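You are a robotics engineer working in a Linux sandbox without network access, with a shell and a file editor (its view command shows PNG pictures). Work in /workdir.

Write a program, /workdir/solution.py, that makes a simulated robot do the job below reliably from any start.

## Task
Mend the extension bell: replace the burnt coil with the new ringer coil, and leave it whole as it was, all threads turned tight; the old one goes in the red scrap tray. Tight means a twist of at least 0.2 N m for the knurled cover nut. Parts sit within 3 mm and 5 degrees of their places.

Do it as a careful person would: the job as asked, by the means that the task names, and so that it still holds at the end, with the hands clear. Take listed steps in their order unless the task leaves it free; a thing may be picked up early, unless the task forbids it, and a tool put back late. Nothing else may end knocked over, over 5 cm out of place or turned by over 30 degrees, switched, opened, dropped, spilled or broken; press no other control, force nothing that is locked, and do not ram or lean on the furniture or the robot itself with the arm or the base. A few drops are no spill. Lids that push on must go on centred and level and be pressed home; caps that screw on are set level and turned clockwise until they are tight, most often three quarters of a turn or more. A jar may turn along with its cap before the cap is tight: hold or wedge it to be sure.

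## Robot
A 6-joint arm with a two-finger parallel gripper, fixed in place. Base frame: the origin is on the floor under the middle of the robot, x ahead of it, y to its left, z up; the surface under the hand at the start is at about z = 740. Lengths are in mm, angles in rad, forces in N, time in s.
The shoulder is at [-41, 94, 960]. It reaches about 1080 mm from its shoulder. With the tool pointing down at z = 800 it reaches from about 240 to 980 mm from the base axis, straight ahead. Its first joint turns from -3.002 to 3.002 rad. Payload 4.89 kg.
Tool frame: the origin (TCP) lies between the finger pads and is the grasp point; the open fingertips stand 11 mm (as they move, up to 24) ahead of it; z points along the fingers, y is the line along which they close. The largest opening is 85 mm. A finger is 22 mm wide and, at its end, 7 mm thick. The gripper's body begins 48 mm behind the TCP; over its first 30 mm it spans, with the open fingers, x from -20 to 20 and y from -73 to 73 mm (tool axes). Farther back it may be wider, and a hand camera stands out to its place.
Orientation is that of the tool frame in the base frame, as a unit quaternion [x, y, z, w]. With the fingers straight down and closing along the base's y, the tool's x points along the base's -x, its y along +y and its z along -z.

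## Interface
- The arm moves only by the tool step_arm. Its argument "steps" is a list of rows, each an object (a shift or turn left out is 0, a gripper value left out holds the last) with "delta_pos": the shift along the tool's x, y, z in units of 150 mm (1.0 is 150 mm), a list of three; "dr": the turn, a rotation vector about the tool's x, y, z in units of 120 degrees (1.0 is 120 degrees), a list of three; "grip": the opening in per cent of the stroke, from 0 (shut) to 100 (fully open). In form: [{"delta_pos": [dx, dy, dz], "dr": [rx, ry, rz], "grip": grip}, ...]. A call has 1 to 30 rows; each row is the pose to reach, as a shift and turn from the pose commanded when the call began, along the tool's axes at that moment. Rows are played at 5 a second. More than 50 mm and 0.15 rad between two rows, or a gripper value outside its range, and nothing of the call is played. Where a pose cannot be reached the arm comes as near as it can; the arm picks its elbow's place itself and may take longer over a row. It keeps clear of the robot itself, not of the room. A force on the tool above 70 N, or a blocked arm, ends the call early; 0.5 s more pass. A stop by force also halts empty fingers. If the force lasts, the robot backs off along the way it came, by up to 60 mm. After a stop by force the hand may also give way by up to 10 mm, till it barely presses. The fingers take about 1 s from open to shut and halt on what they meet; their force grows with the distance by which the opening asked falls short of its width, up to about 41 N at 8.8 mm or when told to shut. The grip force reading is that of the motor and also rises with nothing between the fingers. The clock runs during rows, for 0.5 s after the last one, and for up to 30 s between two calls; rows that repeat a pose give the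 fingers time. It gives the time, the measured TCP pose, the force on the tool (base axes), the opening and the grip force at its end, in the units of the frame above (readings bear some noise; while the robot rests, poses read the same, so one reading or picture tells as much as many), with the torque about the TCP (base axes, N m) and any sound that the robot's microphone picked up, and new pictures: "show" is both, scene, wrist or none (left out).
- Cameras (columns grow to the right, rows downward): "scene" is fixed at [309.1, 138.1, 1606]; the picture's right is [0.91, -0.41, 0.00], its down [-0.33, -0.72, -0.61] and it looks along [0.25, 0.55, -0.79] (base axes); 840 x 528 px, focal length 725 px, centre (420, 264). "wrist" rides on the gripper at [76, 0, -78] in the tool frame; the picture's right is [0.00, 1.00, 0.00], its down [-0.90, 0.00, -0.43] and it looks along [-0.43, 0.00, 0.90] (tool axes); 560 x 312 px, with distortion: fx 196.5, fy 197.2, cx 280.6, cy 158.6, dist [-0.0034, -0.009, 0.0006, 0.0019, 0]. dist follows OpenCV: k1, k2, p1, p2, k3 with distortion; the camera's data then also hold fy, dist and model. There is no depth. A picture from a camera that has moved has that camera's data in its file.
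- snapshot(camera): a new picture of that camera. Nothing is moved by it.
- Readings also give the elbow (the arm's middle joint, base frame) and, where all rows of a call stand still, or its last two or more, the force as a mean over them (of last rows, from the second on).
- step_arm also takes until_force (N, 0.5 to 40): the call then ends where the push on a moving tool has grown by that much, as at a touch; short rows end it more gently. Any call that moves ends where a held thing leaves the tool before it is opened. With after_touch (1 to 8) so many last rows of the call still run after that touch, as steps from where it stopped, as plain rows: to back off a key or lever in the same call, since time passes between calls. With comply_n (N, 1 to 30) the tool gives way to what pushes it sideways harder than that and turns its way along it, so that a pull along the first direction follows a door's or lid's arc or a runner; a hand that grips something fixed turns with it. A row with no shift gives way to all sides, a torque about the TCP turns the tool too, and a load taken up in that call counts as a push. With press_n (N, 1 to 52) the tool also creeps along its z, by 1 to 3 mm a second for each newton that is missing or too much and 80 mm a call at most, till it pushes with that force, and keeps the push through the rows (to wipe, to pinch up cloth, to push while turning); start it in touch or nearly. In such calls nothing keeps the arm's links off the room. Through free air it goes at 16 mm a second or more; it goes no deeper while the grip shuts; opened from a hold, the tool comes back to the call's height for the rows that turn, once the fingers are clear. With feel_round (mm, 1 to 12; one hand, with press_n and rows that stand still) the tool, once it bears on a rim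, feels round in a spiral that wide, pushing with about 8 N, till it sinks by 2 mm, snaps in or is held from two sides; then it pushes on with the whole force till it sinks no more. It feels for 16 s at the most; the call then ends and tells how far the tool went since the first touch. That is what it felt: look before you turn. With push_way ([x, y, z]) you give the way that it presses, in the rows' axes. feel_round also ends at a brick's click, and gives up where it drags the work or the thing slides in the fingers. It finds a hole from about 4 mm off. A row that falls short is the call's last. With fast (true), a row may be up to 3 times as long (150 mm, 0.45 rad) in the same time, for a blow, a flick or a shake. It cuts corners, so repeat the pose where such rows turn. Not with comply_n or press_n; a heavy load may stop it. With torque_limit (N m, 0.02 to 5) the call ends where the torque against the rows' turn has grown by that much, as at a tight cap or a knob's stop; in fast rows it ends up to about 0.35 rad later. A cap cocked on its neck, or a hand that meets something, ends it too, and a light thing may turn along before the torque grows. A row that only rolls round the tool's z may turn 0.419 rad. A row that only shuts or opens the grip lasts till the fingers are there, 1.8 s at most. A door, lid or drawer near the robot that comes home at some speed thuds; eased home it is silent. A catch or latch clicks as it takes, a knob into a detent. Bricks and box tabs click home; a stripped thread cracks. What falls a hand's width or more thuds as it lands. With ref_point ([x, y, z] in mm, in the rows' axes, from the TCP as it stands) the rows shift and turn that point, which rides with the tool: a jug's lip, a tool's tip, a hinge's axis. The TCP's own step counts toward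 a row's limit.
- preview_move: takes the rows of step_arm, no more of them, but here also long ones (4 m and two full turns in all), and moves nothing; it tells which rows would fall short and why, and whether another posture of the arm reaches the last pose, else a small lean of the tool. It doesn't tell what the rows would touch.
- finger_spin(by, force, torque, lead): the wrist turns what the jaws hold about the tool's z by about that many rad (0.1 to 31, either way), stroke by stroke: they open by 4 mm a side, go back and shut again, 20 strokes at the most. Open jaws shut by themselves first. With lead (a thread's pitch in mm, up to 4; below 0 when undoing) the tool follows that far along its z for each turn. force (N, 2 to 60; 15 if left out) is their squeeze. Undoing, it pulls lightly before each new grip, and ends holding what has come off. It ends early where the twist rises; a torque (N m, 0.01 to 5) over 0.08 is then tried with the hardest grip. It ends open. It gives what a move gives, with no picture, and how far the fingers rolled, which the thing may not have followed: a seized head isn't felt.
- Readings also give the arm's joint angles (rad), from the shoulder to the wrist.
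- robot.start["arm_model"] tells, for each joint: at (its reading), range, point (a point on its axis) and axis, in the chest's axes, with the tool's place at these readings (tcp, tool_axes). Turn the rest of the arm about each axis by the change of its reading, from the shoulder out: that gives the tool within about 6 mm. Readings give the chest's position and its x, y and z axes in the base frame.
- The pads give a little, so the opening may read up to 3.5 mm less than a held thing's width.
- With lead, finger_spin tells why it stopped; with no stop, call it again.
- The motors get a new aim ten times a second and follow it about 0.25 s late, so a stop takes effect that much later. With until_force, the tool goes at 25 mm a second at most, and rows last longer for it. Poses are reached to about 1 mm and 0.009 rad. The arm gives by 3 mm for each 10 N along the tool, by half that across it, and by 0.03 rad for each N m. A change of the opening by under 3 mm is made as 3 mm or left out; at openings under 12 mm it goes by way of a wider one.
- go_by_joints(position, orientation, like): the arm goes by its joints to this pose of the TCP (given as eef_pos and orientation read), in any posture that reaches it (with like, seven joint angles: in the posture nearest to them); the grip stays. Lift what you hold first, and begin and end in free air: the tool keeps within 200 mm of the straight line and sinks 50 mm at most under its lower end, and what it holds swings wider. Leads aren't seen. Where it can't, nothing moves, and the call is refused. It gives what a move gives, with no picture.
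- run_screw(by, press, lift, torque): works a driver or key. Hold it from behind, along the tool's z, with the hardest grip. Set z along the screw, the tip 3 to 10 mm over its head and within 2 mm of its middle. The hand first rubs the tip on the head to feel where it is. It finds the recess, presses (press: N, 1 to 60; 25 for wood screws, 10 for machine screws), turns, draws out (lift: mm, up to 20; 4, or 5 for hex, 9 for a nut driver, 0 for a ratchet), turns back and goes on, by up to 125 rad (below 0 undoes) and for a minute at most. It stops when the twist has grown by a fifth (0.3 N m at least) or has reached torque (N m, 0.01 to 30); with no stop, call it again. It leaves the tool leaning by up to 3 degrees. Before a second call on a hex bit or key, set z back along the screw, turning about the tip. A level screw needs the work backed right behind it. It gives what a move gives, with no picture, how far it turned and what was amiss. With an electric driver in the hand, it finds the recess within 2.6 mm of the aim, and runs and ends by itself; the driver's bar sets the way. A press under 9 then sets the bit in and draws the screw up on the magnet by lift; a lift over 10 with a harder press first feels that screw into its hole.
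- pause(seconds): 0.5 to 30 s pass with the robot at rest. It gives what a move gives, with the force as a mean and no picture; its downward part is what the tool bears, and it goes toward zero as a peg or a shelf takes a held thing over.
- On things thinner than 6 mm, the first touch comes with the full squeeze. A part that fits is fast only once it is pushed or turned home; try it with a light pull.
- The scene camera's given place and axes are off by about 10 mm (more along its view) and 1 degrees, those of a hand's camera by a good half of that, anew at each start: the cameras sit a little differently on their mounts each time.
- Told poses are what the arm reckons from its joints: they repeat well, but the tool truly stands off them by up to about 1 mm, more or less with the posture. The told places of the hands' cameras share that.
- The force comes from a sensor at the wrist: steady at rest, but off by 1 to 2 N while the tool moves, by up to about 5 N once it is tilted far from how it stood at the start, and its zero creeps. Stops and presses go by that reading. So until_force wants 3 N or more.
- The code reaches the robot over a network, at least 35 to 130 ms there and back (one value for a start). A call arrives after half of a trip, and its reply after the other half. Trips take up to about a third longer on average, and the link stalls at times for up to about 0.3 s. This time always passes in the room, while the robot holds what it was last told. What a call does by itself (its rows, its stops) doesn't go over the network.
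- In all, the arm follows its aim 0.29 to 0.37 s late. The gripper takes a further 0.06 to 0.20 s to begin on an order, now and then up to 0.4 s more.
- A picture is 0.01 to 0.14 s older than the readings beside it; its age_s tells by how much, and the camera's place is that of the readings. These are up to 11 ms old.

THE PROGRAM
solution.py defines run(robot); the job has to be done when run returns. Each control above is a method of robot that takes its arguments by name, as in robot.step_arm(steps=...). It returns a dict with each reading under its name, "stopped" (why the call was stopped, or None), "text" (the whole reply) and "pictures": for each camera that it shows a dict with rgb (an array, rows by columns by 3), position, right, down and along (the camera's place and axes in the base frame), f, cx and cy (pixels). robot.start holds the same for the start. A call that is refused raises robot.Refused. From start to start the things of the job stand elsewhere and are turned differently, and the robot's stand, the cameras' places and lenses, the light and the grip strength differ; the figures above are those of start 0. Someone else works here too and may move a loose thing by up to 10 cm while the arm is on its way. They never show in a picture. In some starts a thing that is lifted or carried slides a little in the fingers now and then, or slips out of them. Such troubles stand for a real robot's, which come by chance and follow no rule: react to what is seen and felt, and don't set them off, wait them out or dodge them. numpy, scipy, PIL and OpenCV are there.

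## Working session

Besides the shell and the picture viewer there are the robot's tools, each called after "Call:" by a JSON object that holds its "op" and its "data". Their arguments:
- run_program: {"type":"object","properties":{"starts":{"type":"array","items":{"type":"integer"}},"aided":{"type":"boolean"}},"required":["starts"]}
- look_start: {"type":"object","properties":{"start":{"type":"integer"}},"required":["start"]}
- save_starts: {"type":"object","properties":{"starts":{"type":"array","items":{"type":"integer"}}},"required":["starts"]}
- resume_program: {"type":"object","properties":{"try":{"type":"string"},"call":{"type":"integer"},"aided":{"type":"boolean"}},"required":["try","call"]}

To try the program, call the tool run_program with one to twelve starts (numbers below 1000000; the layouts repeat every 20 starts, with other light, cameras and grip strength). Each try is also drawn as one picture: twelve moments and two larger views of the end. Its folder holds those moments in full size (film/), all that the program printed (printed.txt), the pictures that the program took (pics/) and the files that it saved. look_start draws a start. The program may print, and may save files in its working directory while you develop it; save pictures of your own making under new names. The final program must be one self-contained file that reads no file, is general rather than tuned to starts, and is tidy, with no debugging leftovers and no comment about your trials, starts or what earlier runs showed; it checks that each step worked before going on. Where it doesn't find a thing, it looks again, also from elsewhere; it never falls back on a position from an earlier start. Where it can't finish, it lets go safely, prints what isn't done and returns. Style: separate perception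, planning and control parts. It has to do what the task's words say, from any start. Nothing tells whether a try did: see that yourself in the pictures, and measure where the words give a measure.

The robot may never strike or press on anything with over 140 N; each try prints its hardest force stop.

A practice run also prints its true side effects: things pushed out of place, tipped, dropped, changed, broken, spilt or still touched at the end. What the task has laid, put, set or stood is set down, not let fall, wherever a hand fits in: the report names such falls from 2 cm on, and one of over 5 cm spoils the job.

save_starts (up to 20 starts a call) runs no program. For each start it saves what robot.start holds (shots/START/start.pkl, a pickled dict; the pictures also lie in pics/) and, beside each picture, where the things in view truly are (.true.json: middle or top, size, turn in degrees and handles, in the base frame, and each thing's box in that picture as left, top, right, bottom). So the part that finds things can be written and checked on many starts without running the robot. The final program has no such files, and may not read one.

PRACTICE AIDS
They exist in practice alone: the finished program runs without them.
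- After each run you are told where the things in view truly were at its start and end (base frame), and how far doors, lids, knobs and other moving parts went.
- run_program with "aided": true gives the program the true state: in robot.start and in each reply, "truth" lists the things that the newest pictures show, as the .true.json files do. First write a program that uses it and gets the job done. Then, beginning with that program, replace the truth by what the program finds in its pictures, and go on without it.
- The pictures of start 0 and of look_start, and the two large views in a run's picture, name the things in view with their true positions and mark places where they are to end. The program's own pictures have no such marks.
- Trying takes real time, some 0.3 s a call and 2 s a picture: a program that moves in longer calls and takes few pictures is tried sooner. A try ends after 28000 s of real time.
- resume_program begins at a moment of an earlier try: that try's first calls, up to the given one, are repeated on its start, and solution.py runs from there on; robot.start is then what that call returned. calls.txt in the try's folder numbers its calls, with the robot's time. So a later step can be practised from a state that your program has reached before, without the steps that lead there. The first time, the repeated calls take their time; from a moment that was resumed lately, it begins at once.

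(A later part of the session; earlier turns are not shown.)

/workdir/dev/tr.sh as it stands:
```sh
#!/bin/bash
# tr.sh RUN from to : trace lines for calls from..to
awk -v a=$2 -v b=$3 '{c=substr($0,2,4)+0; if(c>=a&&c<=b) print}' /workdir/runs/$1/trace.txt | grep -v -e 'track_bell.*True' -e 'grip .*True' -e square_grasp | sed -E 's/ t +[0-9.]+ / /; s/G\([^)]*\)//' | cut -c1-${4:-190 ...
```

View /workdir/runs/033_start626/film.png

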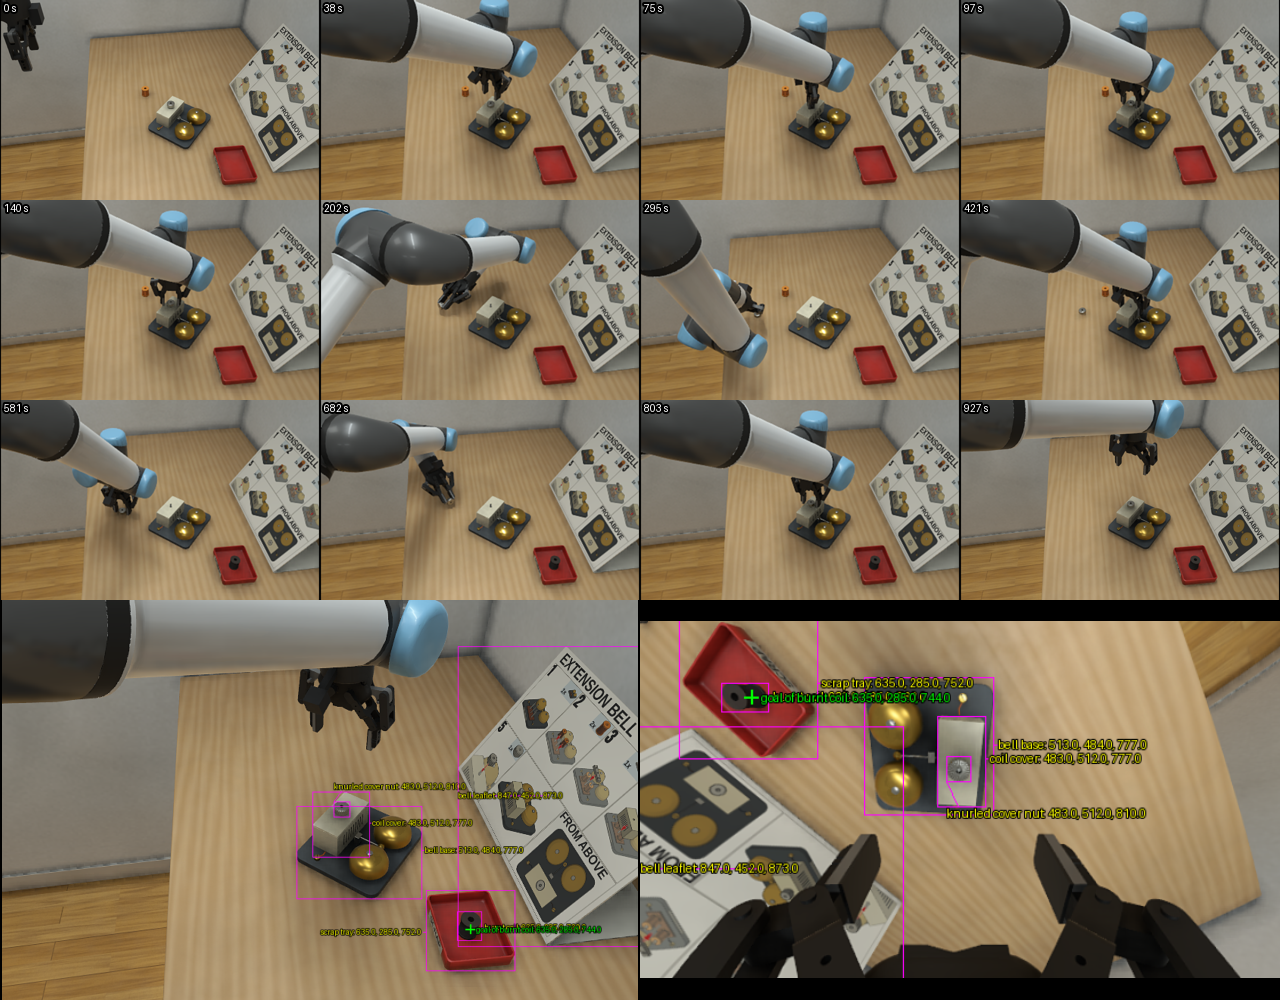

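Call:
{"op": "run_program", "data": {"starts": [736,737,738,739,740,741,742,743,744,745,746,747]}}

```text
start 736: the program ran to its end; ended at 508 s after 284 calls; force stops 0; side effects: none; picture: runs/034_start736/film.png
truly, at the start (base frame, mm): bell base middle [567.0, 500.0, 777.0], turned -130.0 degrees; ringer coil middle [669.0, 704.0, 756.0], turned -23.0 degrees; coil cover middle [535.0, 526.0, 777.0], turned -130.0 degrees; knurled cover nut middle [535.0, 526.0, 810.0], turned -130.0 degrees; red scrap tray top [635.0, 285.0, 744.0], turned -93.0 degrees; scrap tray middle [635.0, 285.0, 752.0], turned -93.0 degrees
truly, at the end (base frame, mm): bell base middle [567.0, 500.0, 777.0], turned -130.0 degrees; coil cover middle [535.0, 527.0, 777.0], turned -129.0 degrees; knurled cover nut middle [535.0, 526.0, 810.0], turned -154.0 degrees; burnt coil middle [635.0, 282.0, 760.0], turned -122.0 degrees; red scrap tray top [635.0, 285.0, 744.0], turned -93.0 degrees; scrap tray middle [635.0, 285.0, 752.0], turned -93.0 degrees; bell leaflet middle [848.0, 613.0, 873.0], turned -82.0 degrees
c 283 t 503.4  The nut is tight at 0.39 N m.
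c 283 t 503.4  The bell is mended.

start 737: the program ran to its end; ended at 490 s after 276 calls; force stops 0; side effects: none; picture: runs/034_start737/film.png
truly, at the start (base frame, mm): bell base middle [420.0, 705.0, 777.0], turned -81.0 degrees; ringer coil middle [555.0, 622.0, 756.0], turned 39.0 degrees; coil cover middle [379.0, 699.0, 777.0], turned -81.0 degrees; knurled cover nut middle [379.0, 699.0, 810.0], turned -81.0 degrees; red scrap tray top [635.0, 435.0, 744.0], turned -93.0 degrees; case cover middle [585.0, 170.0, 778.0], turned -88.0 degrees; scrap tray middle [635.0, 435.0, 752.0], turned -93.0 degrees
truly, at the end (base frame, mm): bell base middle [420.0, 705.0, 777.0], turned -81.0 degrees; coil cover middle [379.0, 699.0, 777.0], turned -81.0 degrees; knurled cover nut middle [379.0, 698.0, 810.0], turned -109.0 degrees; burnt coil middle [635.0, 432.0, 760.0], turned -81.0 degrees; red scrap tray top [635.0, 435.0, 744.0], turned -93.0 degrees; scrap tray middle [635.0, 435.0, 752.0], turned -93.0 degrees
c 275 t 485.0  The nut is tight at 0.42 N m.
c 275 t 485.0  The bell is mended.

start 738: the program ran to its end; ended at 489 s after 277 calls; force stops 0; side effects: none; picture: runs/034_start738/film.png
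truly, at the start (base frame, mm): bell base middle [630.0, -29.0, 777.0], turned -48.0 degrees; ringer coil middle [641.0, 202.0, 756.0], turned -1.0 degrees; coil cover middle [600.0, -56.0, 777.0], turned -48.0 degrees; knurled cover nut middle [600.0, -56.0, 810.0], turned -48.0 degrees; red scrap tray top [685.0, -315.0, 744.0], turned -93.0 degrees; scrap tray middle [685.0, -315.0, 752.0], turned -93.0 degrees
truly, at the end (base frame, mm): bell base middle [630.0, -29.0, 777.0], turned -48.0 degrees; coil cover middle [599.0, -56.0, 777.0], turned -48.0 degrees; knurled cover nut middle [600.0, -56.0, 810.0], turned 111.0 degrees; burnt coil middle [684.0, -316.0, 760.0], turned -48.0 degrees; red scrap tray top [685.0, -315.0, 744.0], turned -93.0 degrees; bell leaflet middle [879.0, 39.0, 873.0], turned -93.0 degrees; scrap tray middle [685.0, -315.0, 752.0], turned -93.0 degrees
c 276 t 484.4  The nut is tight at 0.37 N m.
c 276 t 484.4  The bell is mended.

start 739: the program ran to its end; ended at 544 s after 301 calls; force stops 0; side effects: none; picture: runs/034_start739/film.png
truly, at the start (base frame, mm): bell base middle [509.0, -278.0, 777.0], turned -38.0 degrees; ringer coil middle [615.0, -15.0, 756.0], turned -2.0 degrees; coil cover middle [484.0, -311.0, 777.0], turned -38.0 degrees; knurled cover nut middle [484.0, -311.0, 810.0], turned -38.0 degrees; red scrap tray top [785.0, -415.0, 744.0], turned -93.0 degrees
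truly, at the end (base frame, mm): bell base middle [509.0, -278.0, 777.0], turned -38.0 degrees; coil cover middle [484.0, -311.0, 777.0], turned -38.0 degrees; knurled cover nut middle [484.0, -311.0, 810.0], turned -93.0 degrees; burnt coil middle [786.0, -415.0, 760.0], turned -38.0 degrees; red scrap tray top [785.0, -415.0, 744.0], turned -93.0 degrees; scrap tray middle [785.0, -415.0, 752.0], turned -93.0 degrees
c 160 t 277.1  Trouble: the yoke bar is not where it was.
c 300 t 539.7  The nut is tight at 0.39 N m.
c 300 t 539.7  The bell is mended.

start 740: the program ran to its end; ended at 562 s after 298 calls; force stops 0; side effects: none; picture: runs/034_start740/film.png
truly, at the start (base frame, mm): bell base middle [584.0, 681.0, 777.0], turned -130.0 degrees; ringer coil middle [405.0, 729.0, 756.0], turned 148.0 degrees; coil cover middle [552.0, 708.0, 777.0], turned -130.0 degrees; knurled cover nut middle [552.0, 708.0, 810.0], turned -130.0 degrees; red scrap tray top [635.0, 435.0, 744.0], turned -93.0 degrees; case cover middle [585.0, 170.0, 778.0], turned -88.0 degrees; scrap tray middle [635.0, 435.0, 752.0], turned -93.0 degrees
truly, at the end (base frame, mm): bell base middle [584.0, 682.0, 777.0], turned -130.0 degrees; coil cover middle [552.0, 708.0, 777.0], turned -130.0 degrees; knurled cover nut middle [552.0, 708.0, 810.0], turned 137.0 degrees; burnt coil middle [634.0, 434.0, 760.0], turned -129.0 degrees; red scrap tray top [635.0, 435.0, 744.0], turned -93.0 degrees; bell leaflet middle [863.0, 639.0, 873.0], turned -91.0 degrees; scrap tray middle [635.0, 435.0, 752.0], turned -93.0 degrees
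c 166 t 300.9  Trouble: the yoke bar has been moved.
c 297 t 557.1  The nut is tight at 0.43 N m.
c 297 t 557.1  The bell is mended.

start 741: the program ran to its end; ended at 512 s after 275 calls; force stops 0; side effects: none; picture: runs/034_start741/film.png
truly, at the start (base frame, mm): bell base middle [467.0, 508.0, 777.0], turned -125.0 degrees; ringer coil middle [727.0, 458.0, 756.0], turned 26.0 degrees; coil cover middle [434.0, 532.0, 777.0], turned -125.0 degrees; knurled cover nut middle [434.0, 532.0, 810.0], turned -125.0 degrees; red scrap tray top [685.0, 335.0, 744.0], turned -93.0 degrees
truly, at the end (base frame, mm): bell base middle [467.0, 508.0, 777.0], turned -125.0 degrees; coil cover middle [433.0, 532.0, 777.0], turned -125.0 degrees; knurled cover nut middle [434.0, 532.0, 810.0], turned -152.0 degrees; burnt coil middle [685.0, 333.0, 760.0], turned -124.0 degrees; red scrap tray top [685.0, 335.0, 744.0], turned -93.0 degrees; scrap tray middle [685.0, 335.0, 752.0], turned -93.0 degrees
c 274 t 507.2  The nut is tight at 0.39 N m.
c 274 t 507.2  The bell is mended.

start 742: the program ran to its end; ended at 500 s after 275 calls; force stops 0; side effects: none; picture: runs/034_start742/film.png
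truly, at the start (base frame, mm): bell base middle [488.0, 512.0, 777.0], turned -89.0 degrees; ringer coil middle [504.0, 668.0, 756.0], turned 22.0 degrees; coil cover middle [447.0, 512.0, 777.0], turned -89.0 degrees; knurled cover nut middle [447.0, 512.0, 810.0], turned -89.0 degrees; red scrap tray top [635.0, 335.0, 744.0], turned -93.0 degrees; case cover middle [585.0, 70.0, 778.0], turned -88.0 degrees; scrap tray middle [635.0, 335.0, 752.0], turned -93.0 degrees
truly, at the end (base frame, mm): bell base middle [488.0, 512.0, 777.0], turned -89.0 degrees; coil cover middle [447.0, 511.0, 777.0], turned -89.0 degrees; knurled cover nut middle [447.0, 512.0, 810.0], turned -95.0 degrees; burnt coil middle [635.0, 334.0, 760.0], turned -90.0 degrees; red scrap tray top [635.0, 335.0, 744.0], turned -93.0 degrees; scrap tray middle [635.0, 335.0, 752.0], turned -93.0 degrees; bell leaflet middle [830.0, 669.0, 873.0], turned -75.0 degrees
c 274 t 495.2  The nut is tight at 0.35 N m.
c 274 t 495.2  The bell is mended.

start 743: the program ran to its end; ended at 1268 s after 583 calls; force stops 0; side effects: none; picture: runs/034_start743/film.png
truly, at the start (base frame, mm): bell base middle [730.0, 572.0, 777.0], turned -78.0 degrees; ringer coil middle [674.0, 712.0, 756.0], turned 126.0 degrees; coil cover middle [690.0, 563.0, 777.0], turned -78.0 degrees; knurled cover nut middle [690.0, 563.0, 810.0], turned -78.0 degrees; red scrap tray top [735.0, 285.0, 744.0], turned -93.0 degrees
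truly, at the end (base frame, mm): bell base middle [730.0, 572.0, 777.0], turned -78.0 degrees; coil cover middle [690.0, 563.0, 777.0], turned -78.0 degrees; knurled cover nut middle [690.0, 563.0, 810.0], turned -103.0 degrees; burnt coil middle [734.0, 284.0, 760.0], turned -82.0 degrees; red scrap tray top [735.0, 285.0, 744.0], turned -93.0 degrees; bell leaflet middle [965.0, 572.0, 873.0], turned -95.0 degrees; scrap tray middle [735.0, 285.0, 752.0], turned -93.0 degrees
c 138 t 236.8  Trouble: it slipped out of the fingers.
c 217 t 391.5  Trouble: it slipped out of the fingers.
c 340 t 703.8  Trouble: the coil cover has been moved.
c 582 t1262.9  The nut is tight at 0.41 N m.
c 582 t1262.9  The bell is mended.

start 744: the program ran to its end; ended at 511 s after 288 calls; force stops 0; side effects: none; picture: runs/034_start744/film.png
truly, at the start (base frame, mm): bell base middle [714.0, 485.0, 777.0], turned -75.0 degrees; ringer coil middle [653.0, 706.0, 756.0], turned 83.0 degrees; coil cover middle [675.0, 474.0, 777.0], turned -75.0 degrees; knurled cover nut middle [675.0, 474.0, 810.0], turned -75.0 degrees; red scrap tray top [735.0, 285.0, 744.0], turned -93.0 degrees; scrap tray middle [735.0, 285.0, 752.0], turned -93.0 degrees
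truly, at the end (base frame, mm): bell base middle [714.0, 485.0, 777.0], turned -75.0 degrees; coil cover middle [675.0, 473.0, 777.0], turned -74.0 degrees; knurled cover nut middle [675.0, 474.0, 810.0], turned -84.0 degrees; burnt coil middle [735.0, 285.0, 760.0], turned -75.0 degrees; red scrap tray top [735.0, 285.0, 744.0], turned -93.0 degrees; scrap tray middle [735.0, 285.0, 752.0], turned -93.0 degrees; bell leaflet middle [947.0, 486.0, 873.0], turned -91.0 degrees
c 287 t 506.3  The nut is tight at 0.36 N m.
c 287 t 506.3  The bell is mended.

start 745: the program ran to its end; ended at 555 s after 299 calls; force stops 0; side effects: none; picture: runs/034_start745/film.png
truly, at the start (base frame, mm): bell base middle [657.0, 481.0, 777.0], turned -122.0 degrees; ringer coil middle [656.0, 662.0, 756.0], turned 29.0 degrees; coil cover middle [623.0, 503.0, 777.0], turned -122.0 degrees; knurled cover nut middle [623.0, 503.0, 810.0], turned -122.0 degrees; red scrap tray top [685.0, 235.0, 744.0], turned -93.0 degrees
truly, at the end (base frame, mm): bell base middle [657.0, 481.0, 777.0], turned -122.0 degrees; coil cover middle [622.0, 503.0, 777.0], turned -122.0 degrees; knurled cover nut middle [622.0, 503.0, 810.0], turned -146.0 degrees; burnt coil middle [685.0, 236.0, 760.0], turned -122.0 degrees; red scrap tray top [685.0, 235.0, 744.0], turned -93.0 degrees; bell leaflet middle [905.0, 507.0, 873.0], turned -88.0 degrees; scrap tray middle [685.0, 235.0, 752.0], turned -93.0 degrees
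c 167 t 302.5  Trouble: the yoke bar has been moved.
c 298 t 550.3  The nut is tight at 0.37 N m.
c 298 t 550.3  The bell is mended.

start 746: the program ran to its end; ended at 486 s after 278 calls; force stops 0; side effects: none; picture: runs/034_start746/film.png
truly, at the start (base frame, mm): bell base middle [513.0, 484.0, 777.0], turned -133.0 degrees; ringer coil middle [412.0, 659.0, 756.0], turned 83.0 degrees; coil cover middle [483.0, 512.0, 777.0], turned -133.0 degrees; knurled cover nut middle [483.0, 512.0, 810.0], turned -133.0 degrees; red scrap tray top [635.0, 285.0, 744.0], turned -93.0 degrees; case cover middle [585.0, 20.0, 778.0], turned -88.0 degrees; scrap tray middle [635.0, 285.0, 752.0], turned -93.0 degrees; distribution case middle [580.0, -235.0, 789.0], turned -90.0 degrees; distribution point leaflet middle [876.0, -235.0, 873.0], turned -90.0 degrees
truly, at the end (base frame, mm): bell base middle [513.0, 484.0, 777.0], turned -133.0 degrees; coil cover middle [483.0, 513.0, 777.0], turned -133.0 degrees; knurled cover nut middle [483.0, 512.0, 810.0], turned -162.0 degrees; burnt coil middle [635.0, 286.0, 760.0], turned -133.0 degrees; red scrap tray top [635.0, 285.0, 744.0], turned -93.0 degrees; scrap tray middle [635.0, 285.0, 752.0], turned -93.0 degrees; bell leaflet middle [846.0, 452.0, 873.0], turned -92.0 degrees
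c 277 t 481.1  The nut is tight at 0.45 N m.
c 277 t 481.1  The bell is mended.

start 747: the program ran to its end; ended at 531 s after 279 calls; force stops 0; side effects: none; picture: runs/034_start747/film.png
truly, at the start (base frame, mm): bell base middle [456.0, 727.0, 777.0], turned -86.0 degrees; ringer coil middle [575.0, 641.0, 756.0], turned -93.0 degrees; coil cover middle [415.0, 724.0, 777.0], turned -86.0 degrees; knurled cover nut middle [415.0, 724.0, 810.0], turned -86.0 degrees; red scrap tray top [635.0, 435.0, 744.0], turned -93.0 degrees
truly, at the end (base frame, mm): bell base middle [456.0, 727.0, 777.0], turned -86.0 degrees; coil cover middle [415.0, 725.0, 777.0], turned -86.0 degrees; knurled cover nut middle [415.0, 724.0, 810.0], turned -110.0 degrees; burnt coil middle [634.0, 434.0, 760.0], turned -92.0 degrees; red scrap tray top [635.0, 435.0, 744.0], turned -93.0 degrees; bell leaflet middle [767.0, 745.0, 873.0], turned -80.0 degrees; scrap tray middle [635.0, 435.0, 752.0], turned -93.0 degrees
c 278 t 525.9  The nut is tight at 0.36 N m.
c 278 t 525.9  The bell is mended.
```

```bash
cd /workdir/dev; grep -v -E 'locate|feel |settled|right_way|seek |square_grasp|_lift|_release|grip ' ../runs/034_start743/trace.txt | awk '{c=substr($0,2,4)+0; if (c>=130 && c<=500) print}' | cut -c1-150 | head -130
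```

```text
c 130 t 221.0   track_bell  (v126,v128,v130) -> True
c 130 t 221.0 scrap  burnt coil !! Slipped it slipped out of the fingers
c 130 t 221.0   take  burnt coil !! Slipped it slipped out of the fingers
c 130 t 221.0     _take_or_improve  burnt coil False !! Slipped it slipped out of the fingers
c 130 t 221.0       _grasp  burnt coil G(w28 o44 c0.25 <0.0 -0.0 19.3 h-22.5 t180.0> up[-0.  0. -1.])
c 132 t 228.1         confirm  burnt coil -> <695.4 536.4 772.0 h-77.8 t0.0>
c 133 t 228.1           track_bell  (v133) -> True
c 138 t 236.8 PRINT Trouble: it slipped out of the fingers.
c 138 t 236.8 recover 
c 140 t 239.4 scrap  burnt coil
c 140 t 239.4   hunt  burnt coil
c 147 t 252.5     track_bell  (v143,v145,v147) -> True
c 147 t 252.5     _look_closely  burnt coil <695.1 536.6 772.6 h-4.1 t1.4> (v143,v145,v147) -> (<695.4 536.4 772.0 h-82.4 t0.0>,0.75)
c 153 t 264.8   take  burnt coil
c 153 t 264.8     _take_or_improve  burnt coil False -> True
c 153 t 264.8       _grasp  burnt coil G(w28 o44 c0.25 <0.0 0.0 19.3 h-22.5 t180.0> up[-0.  0. -1.])
c 154 t 269.8         confirm  burnt coil -> <695.6 536.3 772.0 h-77.8 t0.0>
c 155 t 269.8           track_bell  (v155) -> True
c 161 t 285.8   check_load  -> v162
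c 162 t 285.8   seek_pattern tray (v162) [734.77 287.54 740.  ] 30 -> (<734.0 283.7 740.0 h-92.4 t0.0>,0.96)
c 162 t 285.8   _set_down  <733.8 283.2 779.5 h-100.2 t180.0> 4.00
c 166 t 292.6   confirm  burnt coil -> <734.3 284.0 760.0 h-77.8 t0.0>
c 167 t 292.6 fit  new coil
c 167 t 292.6   take  new coil
c 167 t 292.6     _take_or_improve  new coil True -> False
c 167 t 292.6       regrasp  new coil -> (G(w28 o44 c0.04 <0.2 0.0 19.3 h-141.9 t168.0> up[-0.21  0.   -0.98]),<422.0 634.1 774.9 h-142.5 t168.0>,[-0.
c 167 t 292.6       _grasp  new coil G(w28 o44 c0.04 <0.2 0.0 19.3 h-141.9 t168.0> up[-0.21  0.   -0.98])
c 168 t 299.9         confirm  new coil -> <673.6 712.1 756.0 h0.0 t0.0>
c 174 t 308.7       _set_down  <422.0 634.1 774.9 h-142.5 t168.0>
c 178 t 317.5     _take_or_improve  new coil True -> True
c 178 t 317.5       _grasp  new coil G(w28 o44 c0.00 <-0.0 -0.0 19.3 h-127.5 t180.0> up[-0.  0. -1.])
c 179 t 319.4         confirm  new coil -> <425.4 637.4 756.0 h0.1 t0.0>
c 185 t 328.1   _insert  new coil
c 185 t 328.1     fitting_turn  new coil <-0.0 0.0 19.3 h-127.8 t179.7> -> 3.14
c 186 t 332.7     check_load  -> v187
c 187 t 332.7     track_bell  (v187) -> True
c 187 t 332.7     _lower_onto_pins  <695.0 537.9 791.3 h102.1 t179.7> 0.00 -> True
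c 189 t 338.2       feel_for_hole 
c 194 t 351.2   _check_seated  new coil (v194)
c 194 t 351.2     track_bell  (v194) -> True
c 194 t 351.2 fit  yoke bar
c 194 t 351.2   take  yoke bar
c 194 t 351.2     _take_or_improve  yoke bar True -> True
c 194 t 351.2       _grasp  yoke bar G(w18 o34 c0.00 <0.0 0.0 21.6 h0.0 t180.0> up[ 0. -0. -1.])
c 196 t 358.9         confirm  yoke bar -> <555.2 616.7 744.5 h-78.2 t0.0>
c 202 t 366.9   _insert  yoke bar
c 202 t 366.9     fitting_turn  yoke bar <0.3 0.0 21.5 h0.2 t179.8> -> 0.00
c 203 t 369.5     check_load  -> v204
c 204 t 369.5     track_bell  (v204) -> True
c 204 t 369.5     _lower_onto_pins  <689.7 562.7 814.0 h-77.8 t179.8> 0.00 -> True
c 209 t 377.4   _check_seated  yoke bar (v209)
c 209 t 377.4     track_bell  (v209) -> True
c 209 t 377.4 fit  coil cover !! Slipped it slipped out of the fingers
c 209 t 377.4   take  coil cover
c 209 t 377.4     _take_or_improve  coil cover True -> True
c 209 t 377.4       _grasp  coil cover G(w50 o66 c0.00 <0.0 0.0 24.3 h-0.0 t180.0> up[-0. -0. -1.])
c 210 t 380.4         confirm  coil cover -> <584.8 446.2 764.5 h-77.9 t0.0>
c 216 t 389.9   _insert  coil cover !! Slipped it slipped out of the fingers
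c 216 t 389.9     fitting_turn  coil cover <0.1 0.0 25.3 h-0.0 t179.7> -> 0.00
c 217 t 391.5 PRINT Trouble: it slipped out of the fingers.
c 217 t 391.5 recover 
c 218 t 393.0 fit  coil cover !! Trouble the coil cover has been moved
c 218 t 393.0   hunt  coil cover
c 224 t 404.2     _look_closely  coil cover <562.8 472.6 765.2 h97.6 t0.3> (v220,v222,v224) -> (<563.2 472.4 765.9 h-82.0 t89.6>,0.72)
c 230 t 420.8   take  coil cover !! Trouble the coil cover has been moved
c 230 t 420.8     _take_or_improve  coil cover True -> False
c 230 t 420.8       regrasp  coil cover -> (G(w49 o65 c0.62 <18.4 0.0 48.9 h0.0 t90.0> up[ 0.71 -0.   -0.71]),<537.8 415.4 838.6 h-81.6 t135.0>,[-0.71
c 230 t 420.8       _grasp  coil cover G(w49 o65 c0.62 <18.4 0.0 48.9 h0.0 t90.0> up[ 0.71 -0.   -0.71])
c 231 t 427.2         confirm  coil cover -> <562.6 472.9 765.9 h-82.4 t89.6>
c 237 t 436.4       _set_down  <537.8 415.4 838.6 h-81.6 t135.0>
c 243 t 447.3     hunt  coil cover
c 249 t 459.8       _look_closely  coil cover <534.7 436.3 791.2 h-145.0 t90.2> (v245,v247,v249) -> (<534.6 436.6 791.0 h171.7 t90.0>,0.50)
c 255 t 475.8       _look_closely  coil cover <526.1 438.6 794.0 h161.0 t79.9> (v245,v247,v249) -> (<534.7 436.5 791.0 h163.5 t90.0>,0.52)
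c 261 t 493.2       _look_closely  coil cover <543.6 439.1 792.1 h18.7 t102.2> (v245,v247,v249) -> (<534.7 436.5 791.0 h-109.3 t90.0>,0.49)
c 273 t 522.6       track_bell  (v269,v271,v273) -> True
c 273 t 522.6       _look_closely  coil cover <847.8 522.2 768.3 h85.8 t0.8> (v269,v271,v273) -> (<880.0 500.7 769.1 h69.8 t176.2>,0.37)
c 279 t 540.0       _look_closely  coil cover <836.8 525.9 785.3 h63.2 t155.1> (v269,v271,v273) -> (<858.2 526.5 800.5 h18.8 t96.6>,0.36)
c 285 t 560.2       _look_closely  coil cover <846.3 537.9 772.1 h87.7 t87.4> (v269,v271,v273) -> (<874.6 506.9 764.5 h-120.0 t90.0>,0.36)
c 297 t 595.1       _look_closely  coil cover <534.0 444.8 794.7 h94.9 t90.0> (v293,v295,v297) -> (<534.8 436.4 791.0 h93.0 t90.0>,0.50)
c 315 t 643.2       _look_closely  coil cover <272.9 521.4 799.4 h126.8 t101.7> (v311,v313,v315) -> (<267.4 559.8 798.0 h14.0 t104.6>,0.11)
c 321 t 658.3       _look_closely  coil cover <273.1 505.5 800.9 h119.9 t101.8> (v311,v313,v315) -> (<532.0 439.9 794.4 h-171.1 t112.3>,0.17)
c 327 t 673.8       _look_closely  coil cover <269.9 491.5 806.2 h106.2 t83.4> (v311,v313,v315) -> (<522.3 443.3 792.7 h123.8 t94.0>,0.23)
c 333 t 689.8     _take_or_improve  coil cover True !! Trouble the coil cover has been moved
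c 333 t 689.8       regrasp  coil cover -> (G(w50 o66 c0.62 <18.7 0.0 48.4 h-0.0 t135.0> up[-0.71  0.   -0.71]),<581.6 443.6 785.4 h-171.4 t135.0>,[ 0
c 333 t 689.8       _grasp  coil cover G(w50 o66 c0.62 <18.7 0.0 48.4 h-0.0 t135.0> up[-0.71  0.   -0.71]) !! Trouble the coil cover has been moved
c 334 t 696.7         confirm  coil cover -> <534.7 436.5 791.0 h163.5 t90.0>
c 340 t 703.8 PRINT Trouble: the coil cover has been moved.
c 340 t 703.8 recover 
c 340 t 703.8 fit  coil cover
c 340 t 703.8   hunt  coil cover
c 346 t 716.9     _look_closely  coil cover <534.5 436.4 791.4 h-156.6 t90.3> (v342,v344,v346) -> (<534.7 436.4 791.0 h136.4 t90.0>,0.48)
c 352 t 732.9     _look_closely  coil cover <526.4 441.4 793.7 h143.9 t99.1> (v342,v344,v346) -> (<534.6 436.5 791.0 h-179.5 t90.0>,0.49)
c 358 t 749.7     _look_closely  coil cover <542.7 440.7 791.7 h25.9 t79.1> (v342,v344,v346) -> (<534.6 436.5 791.0 h99.9 t90.0>,0.48)
c 370 t 779.5     track_bell  (v366,v368,v370) -> True
c 370 t 779.5     _look_closely  coil cover <852.2 521.4 766.6 h85.8 t4.3> (v366,v368,v370) -> (<870.3 499.0 770.5 h-120.5 t177.3>,0.38)
c 376 t 796.4     _look_closely  coil cover <842.0 521.0 783.2 h73.8 t17.2> (v366,v368,v370) -> (<884.5 505.3 764.5 h74.5 t90.0>,0.37)
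c 382 t 815.4     _look_closely  coil cover <847.1 528.9 765.5 h86.9 t91.3> (v366,v368,v370) -> (<885.2 505.8 764.5 h101.2 t180.0>,0.37)
c 400 t 862.8     _look_closely  coil cover <536.0 425.9 791.9 h-70.1 t94.9> (v396,v398,v400) -> (<534.6 436.4 791.0 h132.7 t90.0>,0.48)
c 406 t 878.7     _look_closely  coil cover <268.8 673.2 773.3 h89.0 t104.3> (v396,v398,v400) -> (<240.5 691.7 770.8 h72.4 t93.6>,0.17)
c 412 t 898.8     _look_closely  coil cover <241.4 655.0 772.9 h0.3 t165.5> (v396,v398,v400) -> (<224.8 685.5 774.5 h69.7 t93.2>,0.20)
c 424 t 931.7     _look_closely  coil cover <271.8 498.7 800.0 h108.4 t100.1> (v420,v422,v424) -> (<527.1 436.7 792.9 h-171.7 t70.8>,0.18)
c 430 t 947.1     _look_closely  coil cover <272.6 522.6 795.5 h128.8 t78.2> (v420,v422,v424) -> (<266.9 549.4 799.0 h19.9 t106.2>,0.10)
c 436 t 963.0     _look_closely  coil cover <274.0 509.3 806.1 h125.4 t74.0> (v420,v422,v424) -> (<534.5 437.1 791.2 h-168.7 t124.7>,0.21)
c 448 t 993.5     _look_closely  coil cover <645.0 125.7 804.1 h-71.0 t115.9> (v444,v446,v448) -> (<637.5 99.5 765.0 h-178.1 t90.0>,0.40)
c 454 t1008.4   take  coil cover
c 454 t1008.4     _take_or_improve  coil cover True -> False
c 454 t1008.4       regrasp  coil cover -> (G(w50 o66 c0.62 <-18.7 0.0 48.4 h180.0 t135.0> up[ 0.71 -0.   -0.71]),<564.0 399.3 785.4 h-51.8 t135.0>,[-
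c 454 t1008.4       _grasp  coil cover G(w50 o66 c0.62 <-18.7 0.0 48.4 h180.0 t135.0> up[ 0.71 -0.   -0.71])
c 455 t1018.8         confirm  coil cover -> <534.4 436.0 791.0 h-176.8 t90.0>
c 461 t1027.9       _set_down  <564.0 399.3 785.4 h-51.8 t135.0>
c 467 t1040.6     hunt  coil cover
c 473 t1052.3       _look_closely  coil cover <535.1 435.9 764.8 h127.9 t0.1> (v469,v471,v473) -> (<534.9 435.8 764.5 h127.7 t0.0>,0.71)
c 479 t1067.6     _take_or_improve  coil cover True -> True
c 479 t1067.6       _grasp  coil cover G(w50 o66 c0.00 <0.0 0.0 24.3 h0.0 t180.0> up[ 0. -0. -1.])
c 480 t1076.8         confirm  coil cover -> <535.2 435.7 764.5 h127.8 t0.0>
c 486 t1086.3   _insert  coil cover
c 486 t1086.3     fitting_turn  coil cover <0.3 0.0 23.9 h0.4 t179.7> -> 0.00
c 487 t1091.5     check_load  -> v488
c 488 t1091.5     track_bell  (v488) -> True
c 488 t1091.5     _lower_onto_pins  <689.3 564.4 813.5 h-77.7 t180.0> 0.00 -> True
c 493 t1102.7   _check_seated  coil cover (v493)
c 493 t1102.7     track_bell  (v493) -> True
c 493 t1102.7 screw_on  cover nut
c 493 t1102.7   take  cover nut
c 493 t1102.7     _take_or_improve  cover nut True -> True
c 493 t1102.7       _grasp  cover nut G(w26 o42 c0.00 <0.0 -0.0 18.5 h127.5 t180.0> up[-0. -0. -1.])
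c 495 t1107.4         confirm  cover nut -> <605.0 546.7 748.0 h83.4 t0.0>
```

View /workdir/runs/034_start743/film.png

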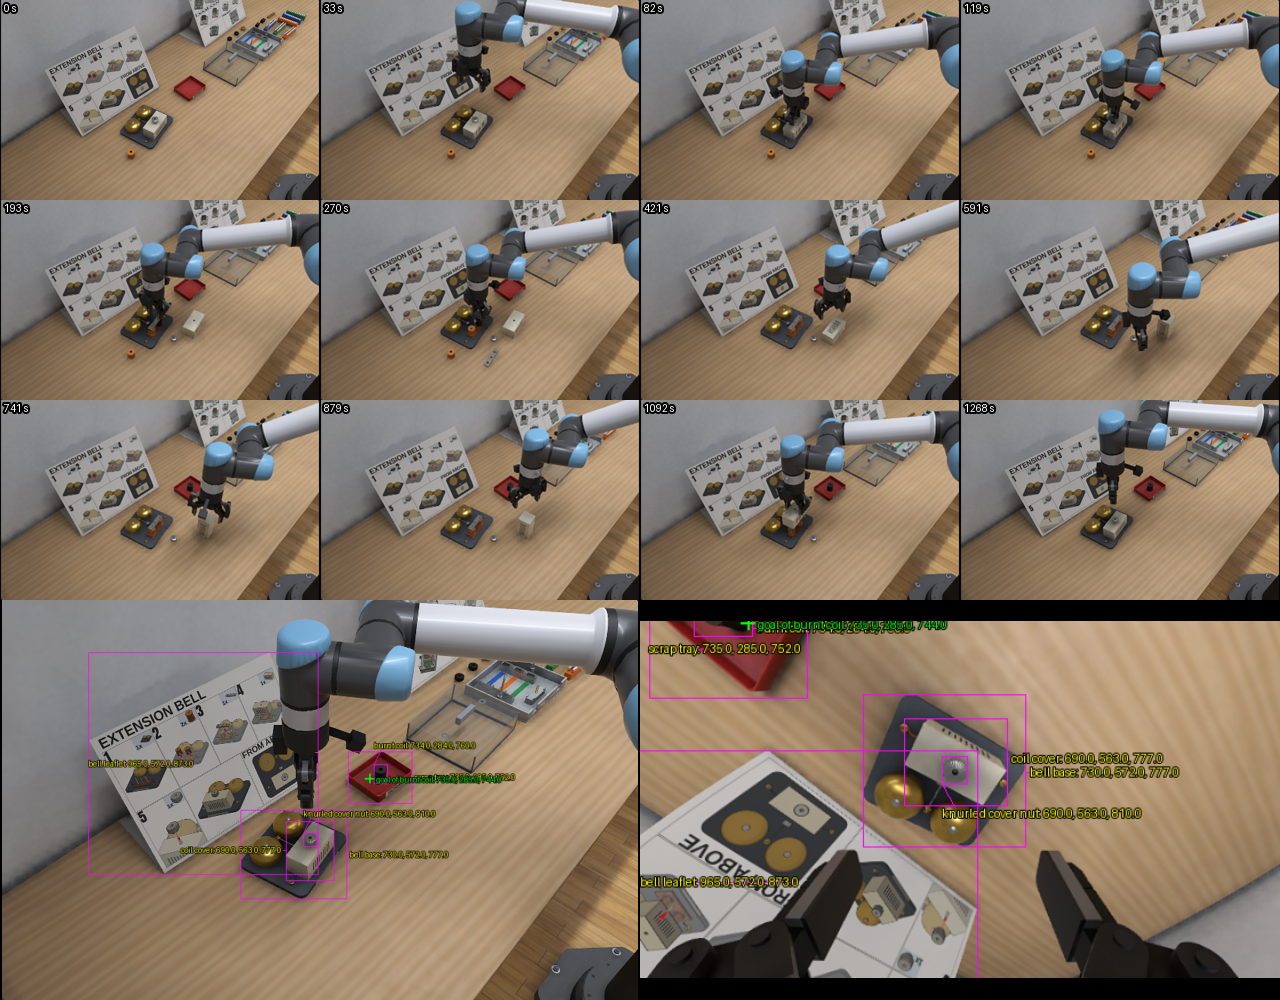

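```bash
cd /workdir/dev; export OMP_NUM_THREADS=1 OPENBLAS_NUM_THREADS=1; cat show.py; cat logs.py; ./tr.sh 034_start743 243 262 190; ./tr.sh 034_start743 333 340 190; python show.py 034_start743 245,247,251,253,255,338
```

```text
"""show.py RUN call[,call..] [crop scale cols]: draws the located poses (from the trace) on those views"""
from tl import *
import re
r=sys.argv[1]; L=load(r); st=pickle.load(open(f'/workdir/runs/{r}/state.pkl','rb')); m=S.Mount(); m.error=st['mount']
crop=int(sys.argv[3]) if len(sys.argv)>3 else 420; sc=int(sys.argv[4]) if len(sys.argv)>4 else 3; cols=int(sys.argv[5]) if len(sys.argv)>5 else 4
FOUND=st.get('found',[]); SH={'steel25':S.NUT,'steel80':S.YOKE,'beige102':S.COVER,'copper28':S.COIL,'black28':S.BURNT_COIL}
ims=[];lab=[]
for c in map(int,sys.argv[2].split(',')):
    v=mkview(L[c][2],m); its=[(SH[n],p,col) for (n,p,mk,vs),col in zip([f for f in FOUND if c in f[3]],[(0,255,0),(255,0,255),(0,255,255),(255,255,0)]*9)]
    ims.append(draw(v,its,sc,crop) if its and crop else draw(v,its,sc if not crop else 1)); lab.append(f'{c} '+' '.join(f'{f[2]:.2f}' for f in FOUND if c in f[3]))
    print(c,L[c][2]['eef_pos'],[(t['name'],t['centre'],t['yaw'],t['tilt']) for t in L[c][2].get('truth',[]) if 'centre' in t and t['name'] in('ringer coil','burnt coil','coil cover','yoke bar','knurled cover nut')])
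sheet(ims,'/workdir/pics/v.png',cols,lab)
import pickle, numpy as np
from PIL import Image, ImageDraw
def load(run):
    L=pickle.load(open(f'/workdir/runs/{run}/log.pkl','rb'))
    for i in range(1,len(L)):
        if 'eef_pos' not in L[i][2]:
            for k,v in L[i-1][2].items():
                if k!='pictures': L[i][2].setdefault(k,v)
    return L
def wrist(log): return [(i,rep) for i,(n,kw,rep) in enumerate(log) if 'wrist' in rep.get('pictures',{})]
def sheet(ims,out,cols,labels=None,sc=1):
    ims=[Image.fromarray(np.ascontiguousarray(i)) for i in ims]
    ims=[i.resize((int(i.width*sc),int(i.height*sc)),Image.BICUBIC) for i in ims]
    w=max(i.width for i in ims);h=max(i.height for i in ims)
    W=Image.new('RGB',(w*cols,h*((len(ims)+cols-1)//cols))); d=ImageDraw.Draw(W)
    for k,i in enumerate(ims):
        W.paste(i,((k%cols)*w,(k//cols)*h))
        if labels: d.text(((k%cols)*w+3,(k//cols)*h+3),str(labels[k]),fill=(0,255,0))
    W.save(out)
c 243     hunt  coil cover
c 249       seek beige102 (v245,v247,v249) -> (<534.7 436.3 791.2 h-145.0 t90.2>,0.52) [6.1s]
c 249       _look_closely  coil cover <534.7 436.3 791.2 h-145.0 t90.2> (v245,v247,v249) -> (<534.6 436.6 791.0 h171.7 t90.0>,0.50)
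c 255         seek beige102 (v251,v253,v255) -> (<534.6 436.6 791.6 h49.3 t90.2>,0.50) [2.1s]
c 255         settled beige102 <534.6 436.6 791.6 h49.3 t90.2> (v251,v253,v255) 740.00 -> <534.6 436.6 791.0 h171.7 t90.0>
c 255           locate beige102 <534.6 436.6 791.0 h49.3 t90.0> (v251,v253,v255) -> (<534.6 436.6 791.0 h171.7 t90.0>,0.49)
c 255           locate beige102 <534.6 436.6 791.0 h49.3 t90.0> (v251,v253,v255) -> (<534.6 436.6 791.0 h-150.1 t90.0>,0.48)
c 255         right_way_up beige102 <534.6 436.6 791.0 h171.7 t90.0> (v251,v253,v255,v245,v247,v249) -> <534.6 436.6 791.0 h171.7 t90.0>
c 255       seek beige102 (v245,v247,v249) -> (<526.1 438.6 794.0 h161.0 t79.9>,0.46) [4.9s]
c 255       _look_closely  coil cover <526.1 438.6 794.0 h161.0 t79.9> (v245,v247,v249) -> (<534.7 436.5 791.0 h163.5 t90.0>,0.52)
c 261         seek beige102 (v257,v259,v261) -> (<534.7 436.4 791.6 h35.5 t90.2>,0.52) [1.6s]
c 261         settled beige102 <534.7 436.4 791.6 h35.5 t90.2> (v257,v259,v261) 740.00 -> <534.7 436.5 791.0 h163.5 t90.0>
c 261           locate beige102 <534.7 436.4 791.0 h35.5 t90.0> (v257,v259,v261) -> (<534.7 436.5 791.0 h163.5 t90.0>,0.51)
c 261           locate beige102 <534.7 436.4 791.0 h35.5 t90.0> (v257,v259,v261) -> (<534.6 436.5 791.0 h92.6 t90.0>,0.50)
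c 261         right_way_up beige102 <534.7 436.5 791.0 h163.5 t90.0> (v257,v259,v261,v245,v247,v249) -> <534.7 436.5 791.0 h163.5 t90.0>
c 261       seek beige102 (v245,v247,v249) -> (<543.6 439.1 792.1 h18.7 t102.2>,0.44) [4.6s]
c 261       _look_closely  coil cover <543.6 439.1 792.1 h18.7 t102.2> (v245,v247,v249) -> (<534.7 436.5 791.0 h-109.3 t90.0>,0.49)
c 333         seek beige102 (v329,v331,v333) -> (<522.3 443.3 792.7 h123.8 t94.0>,0.23) [2.2s]
c 333         settled beige102 <522.3 443.3 792.7 h123.8 t94.0> (v329,v331,v333) 740.00 -> <522.3 443.3 792.7 h123.8 t94.0>
c 333           locate beige102 <522.3 443.3 791.0 h123.8 t90.0> (v329,v331,v333) -> (<534.6 436.6 791.0 h-4.2 t90.0>,0.18)
c 333           locate beige102 <522.3 443.3 791.0 h123.8 t90.0> (v329,v331,v333) -> (<534.7 436.7 791.0 h21.6 t90.0>,0.17)
c 333         right_way_up beige102 <522.3 443.3 792.7 h123.8 t94.0> (v329,v331,v333,v311,v313,v315) -> <522.3 443.3 792.7 h123.8 t94.0>
c 333     _take_or_improve  coil cover True !! Trouble the coil cover has been moved
c 333       regrasp  coil cover -> (,<581.6 443.6 785.4 h-171.4 t135.0>,[ 0.71  0.   -0.71])
c 333       _grasp  coil cover  !! Trouble the coil cover has been moved
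c 334         confirm  coil cover -> <534.7 436.5 791.0 h163.5 t90.0>
c 335           locate beige102 <534.7 436.5 791.0 h163.5 t90.0> (v335) -> (<535.6 436.6 791.0 h-164.5 t90.0>,0.44)
c 335           locate beige102 <534.7 436.5 791.0 h163.5 t90.0> (v335) -> (<535.8 437.4 791.0 h164.2 t90.0>,0.44)
c 336         feel  <514.0 433.4 838.4 h-171.4 t135.0> 5 -> False
c 338         locate beige102 <534.7 436.5 791.0 h163.5 t90.0> (v338) -> (<535.8 436.3 791.0 h-172.9 t90.0>,0.28)
c 340 PRINT Trouble: the coil cover has been moved.
c 340 recover 
c 340 fit  coil cover
c 340   hunt  coil cover
245 [533.9, 437.6, 895.4] []
247 [533.8, 437.5, 895.1] []
251 [525.1, 465.0, 891.6] []
253 [512.6, 415.9, 891.4] []
255 [562.6, 424.6, 891.1] []
338 [514.7, 433.4, 837.9] []
```

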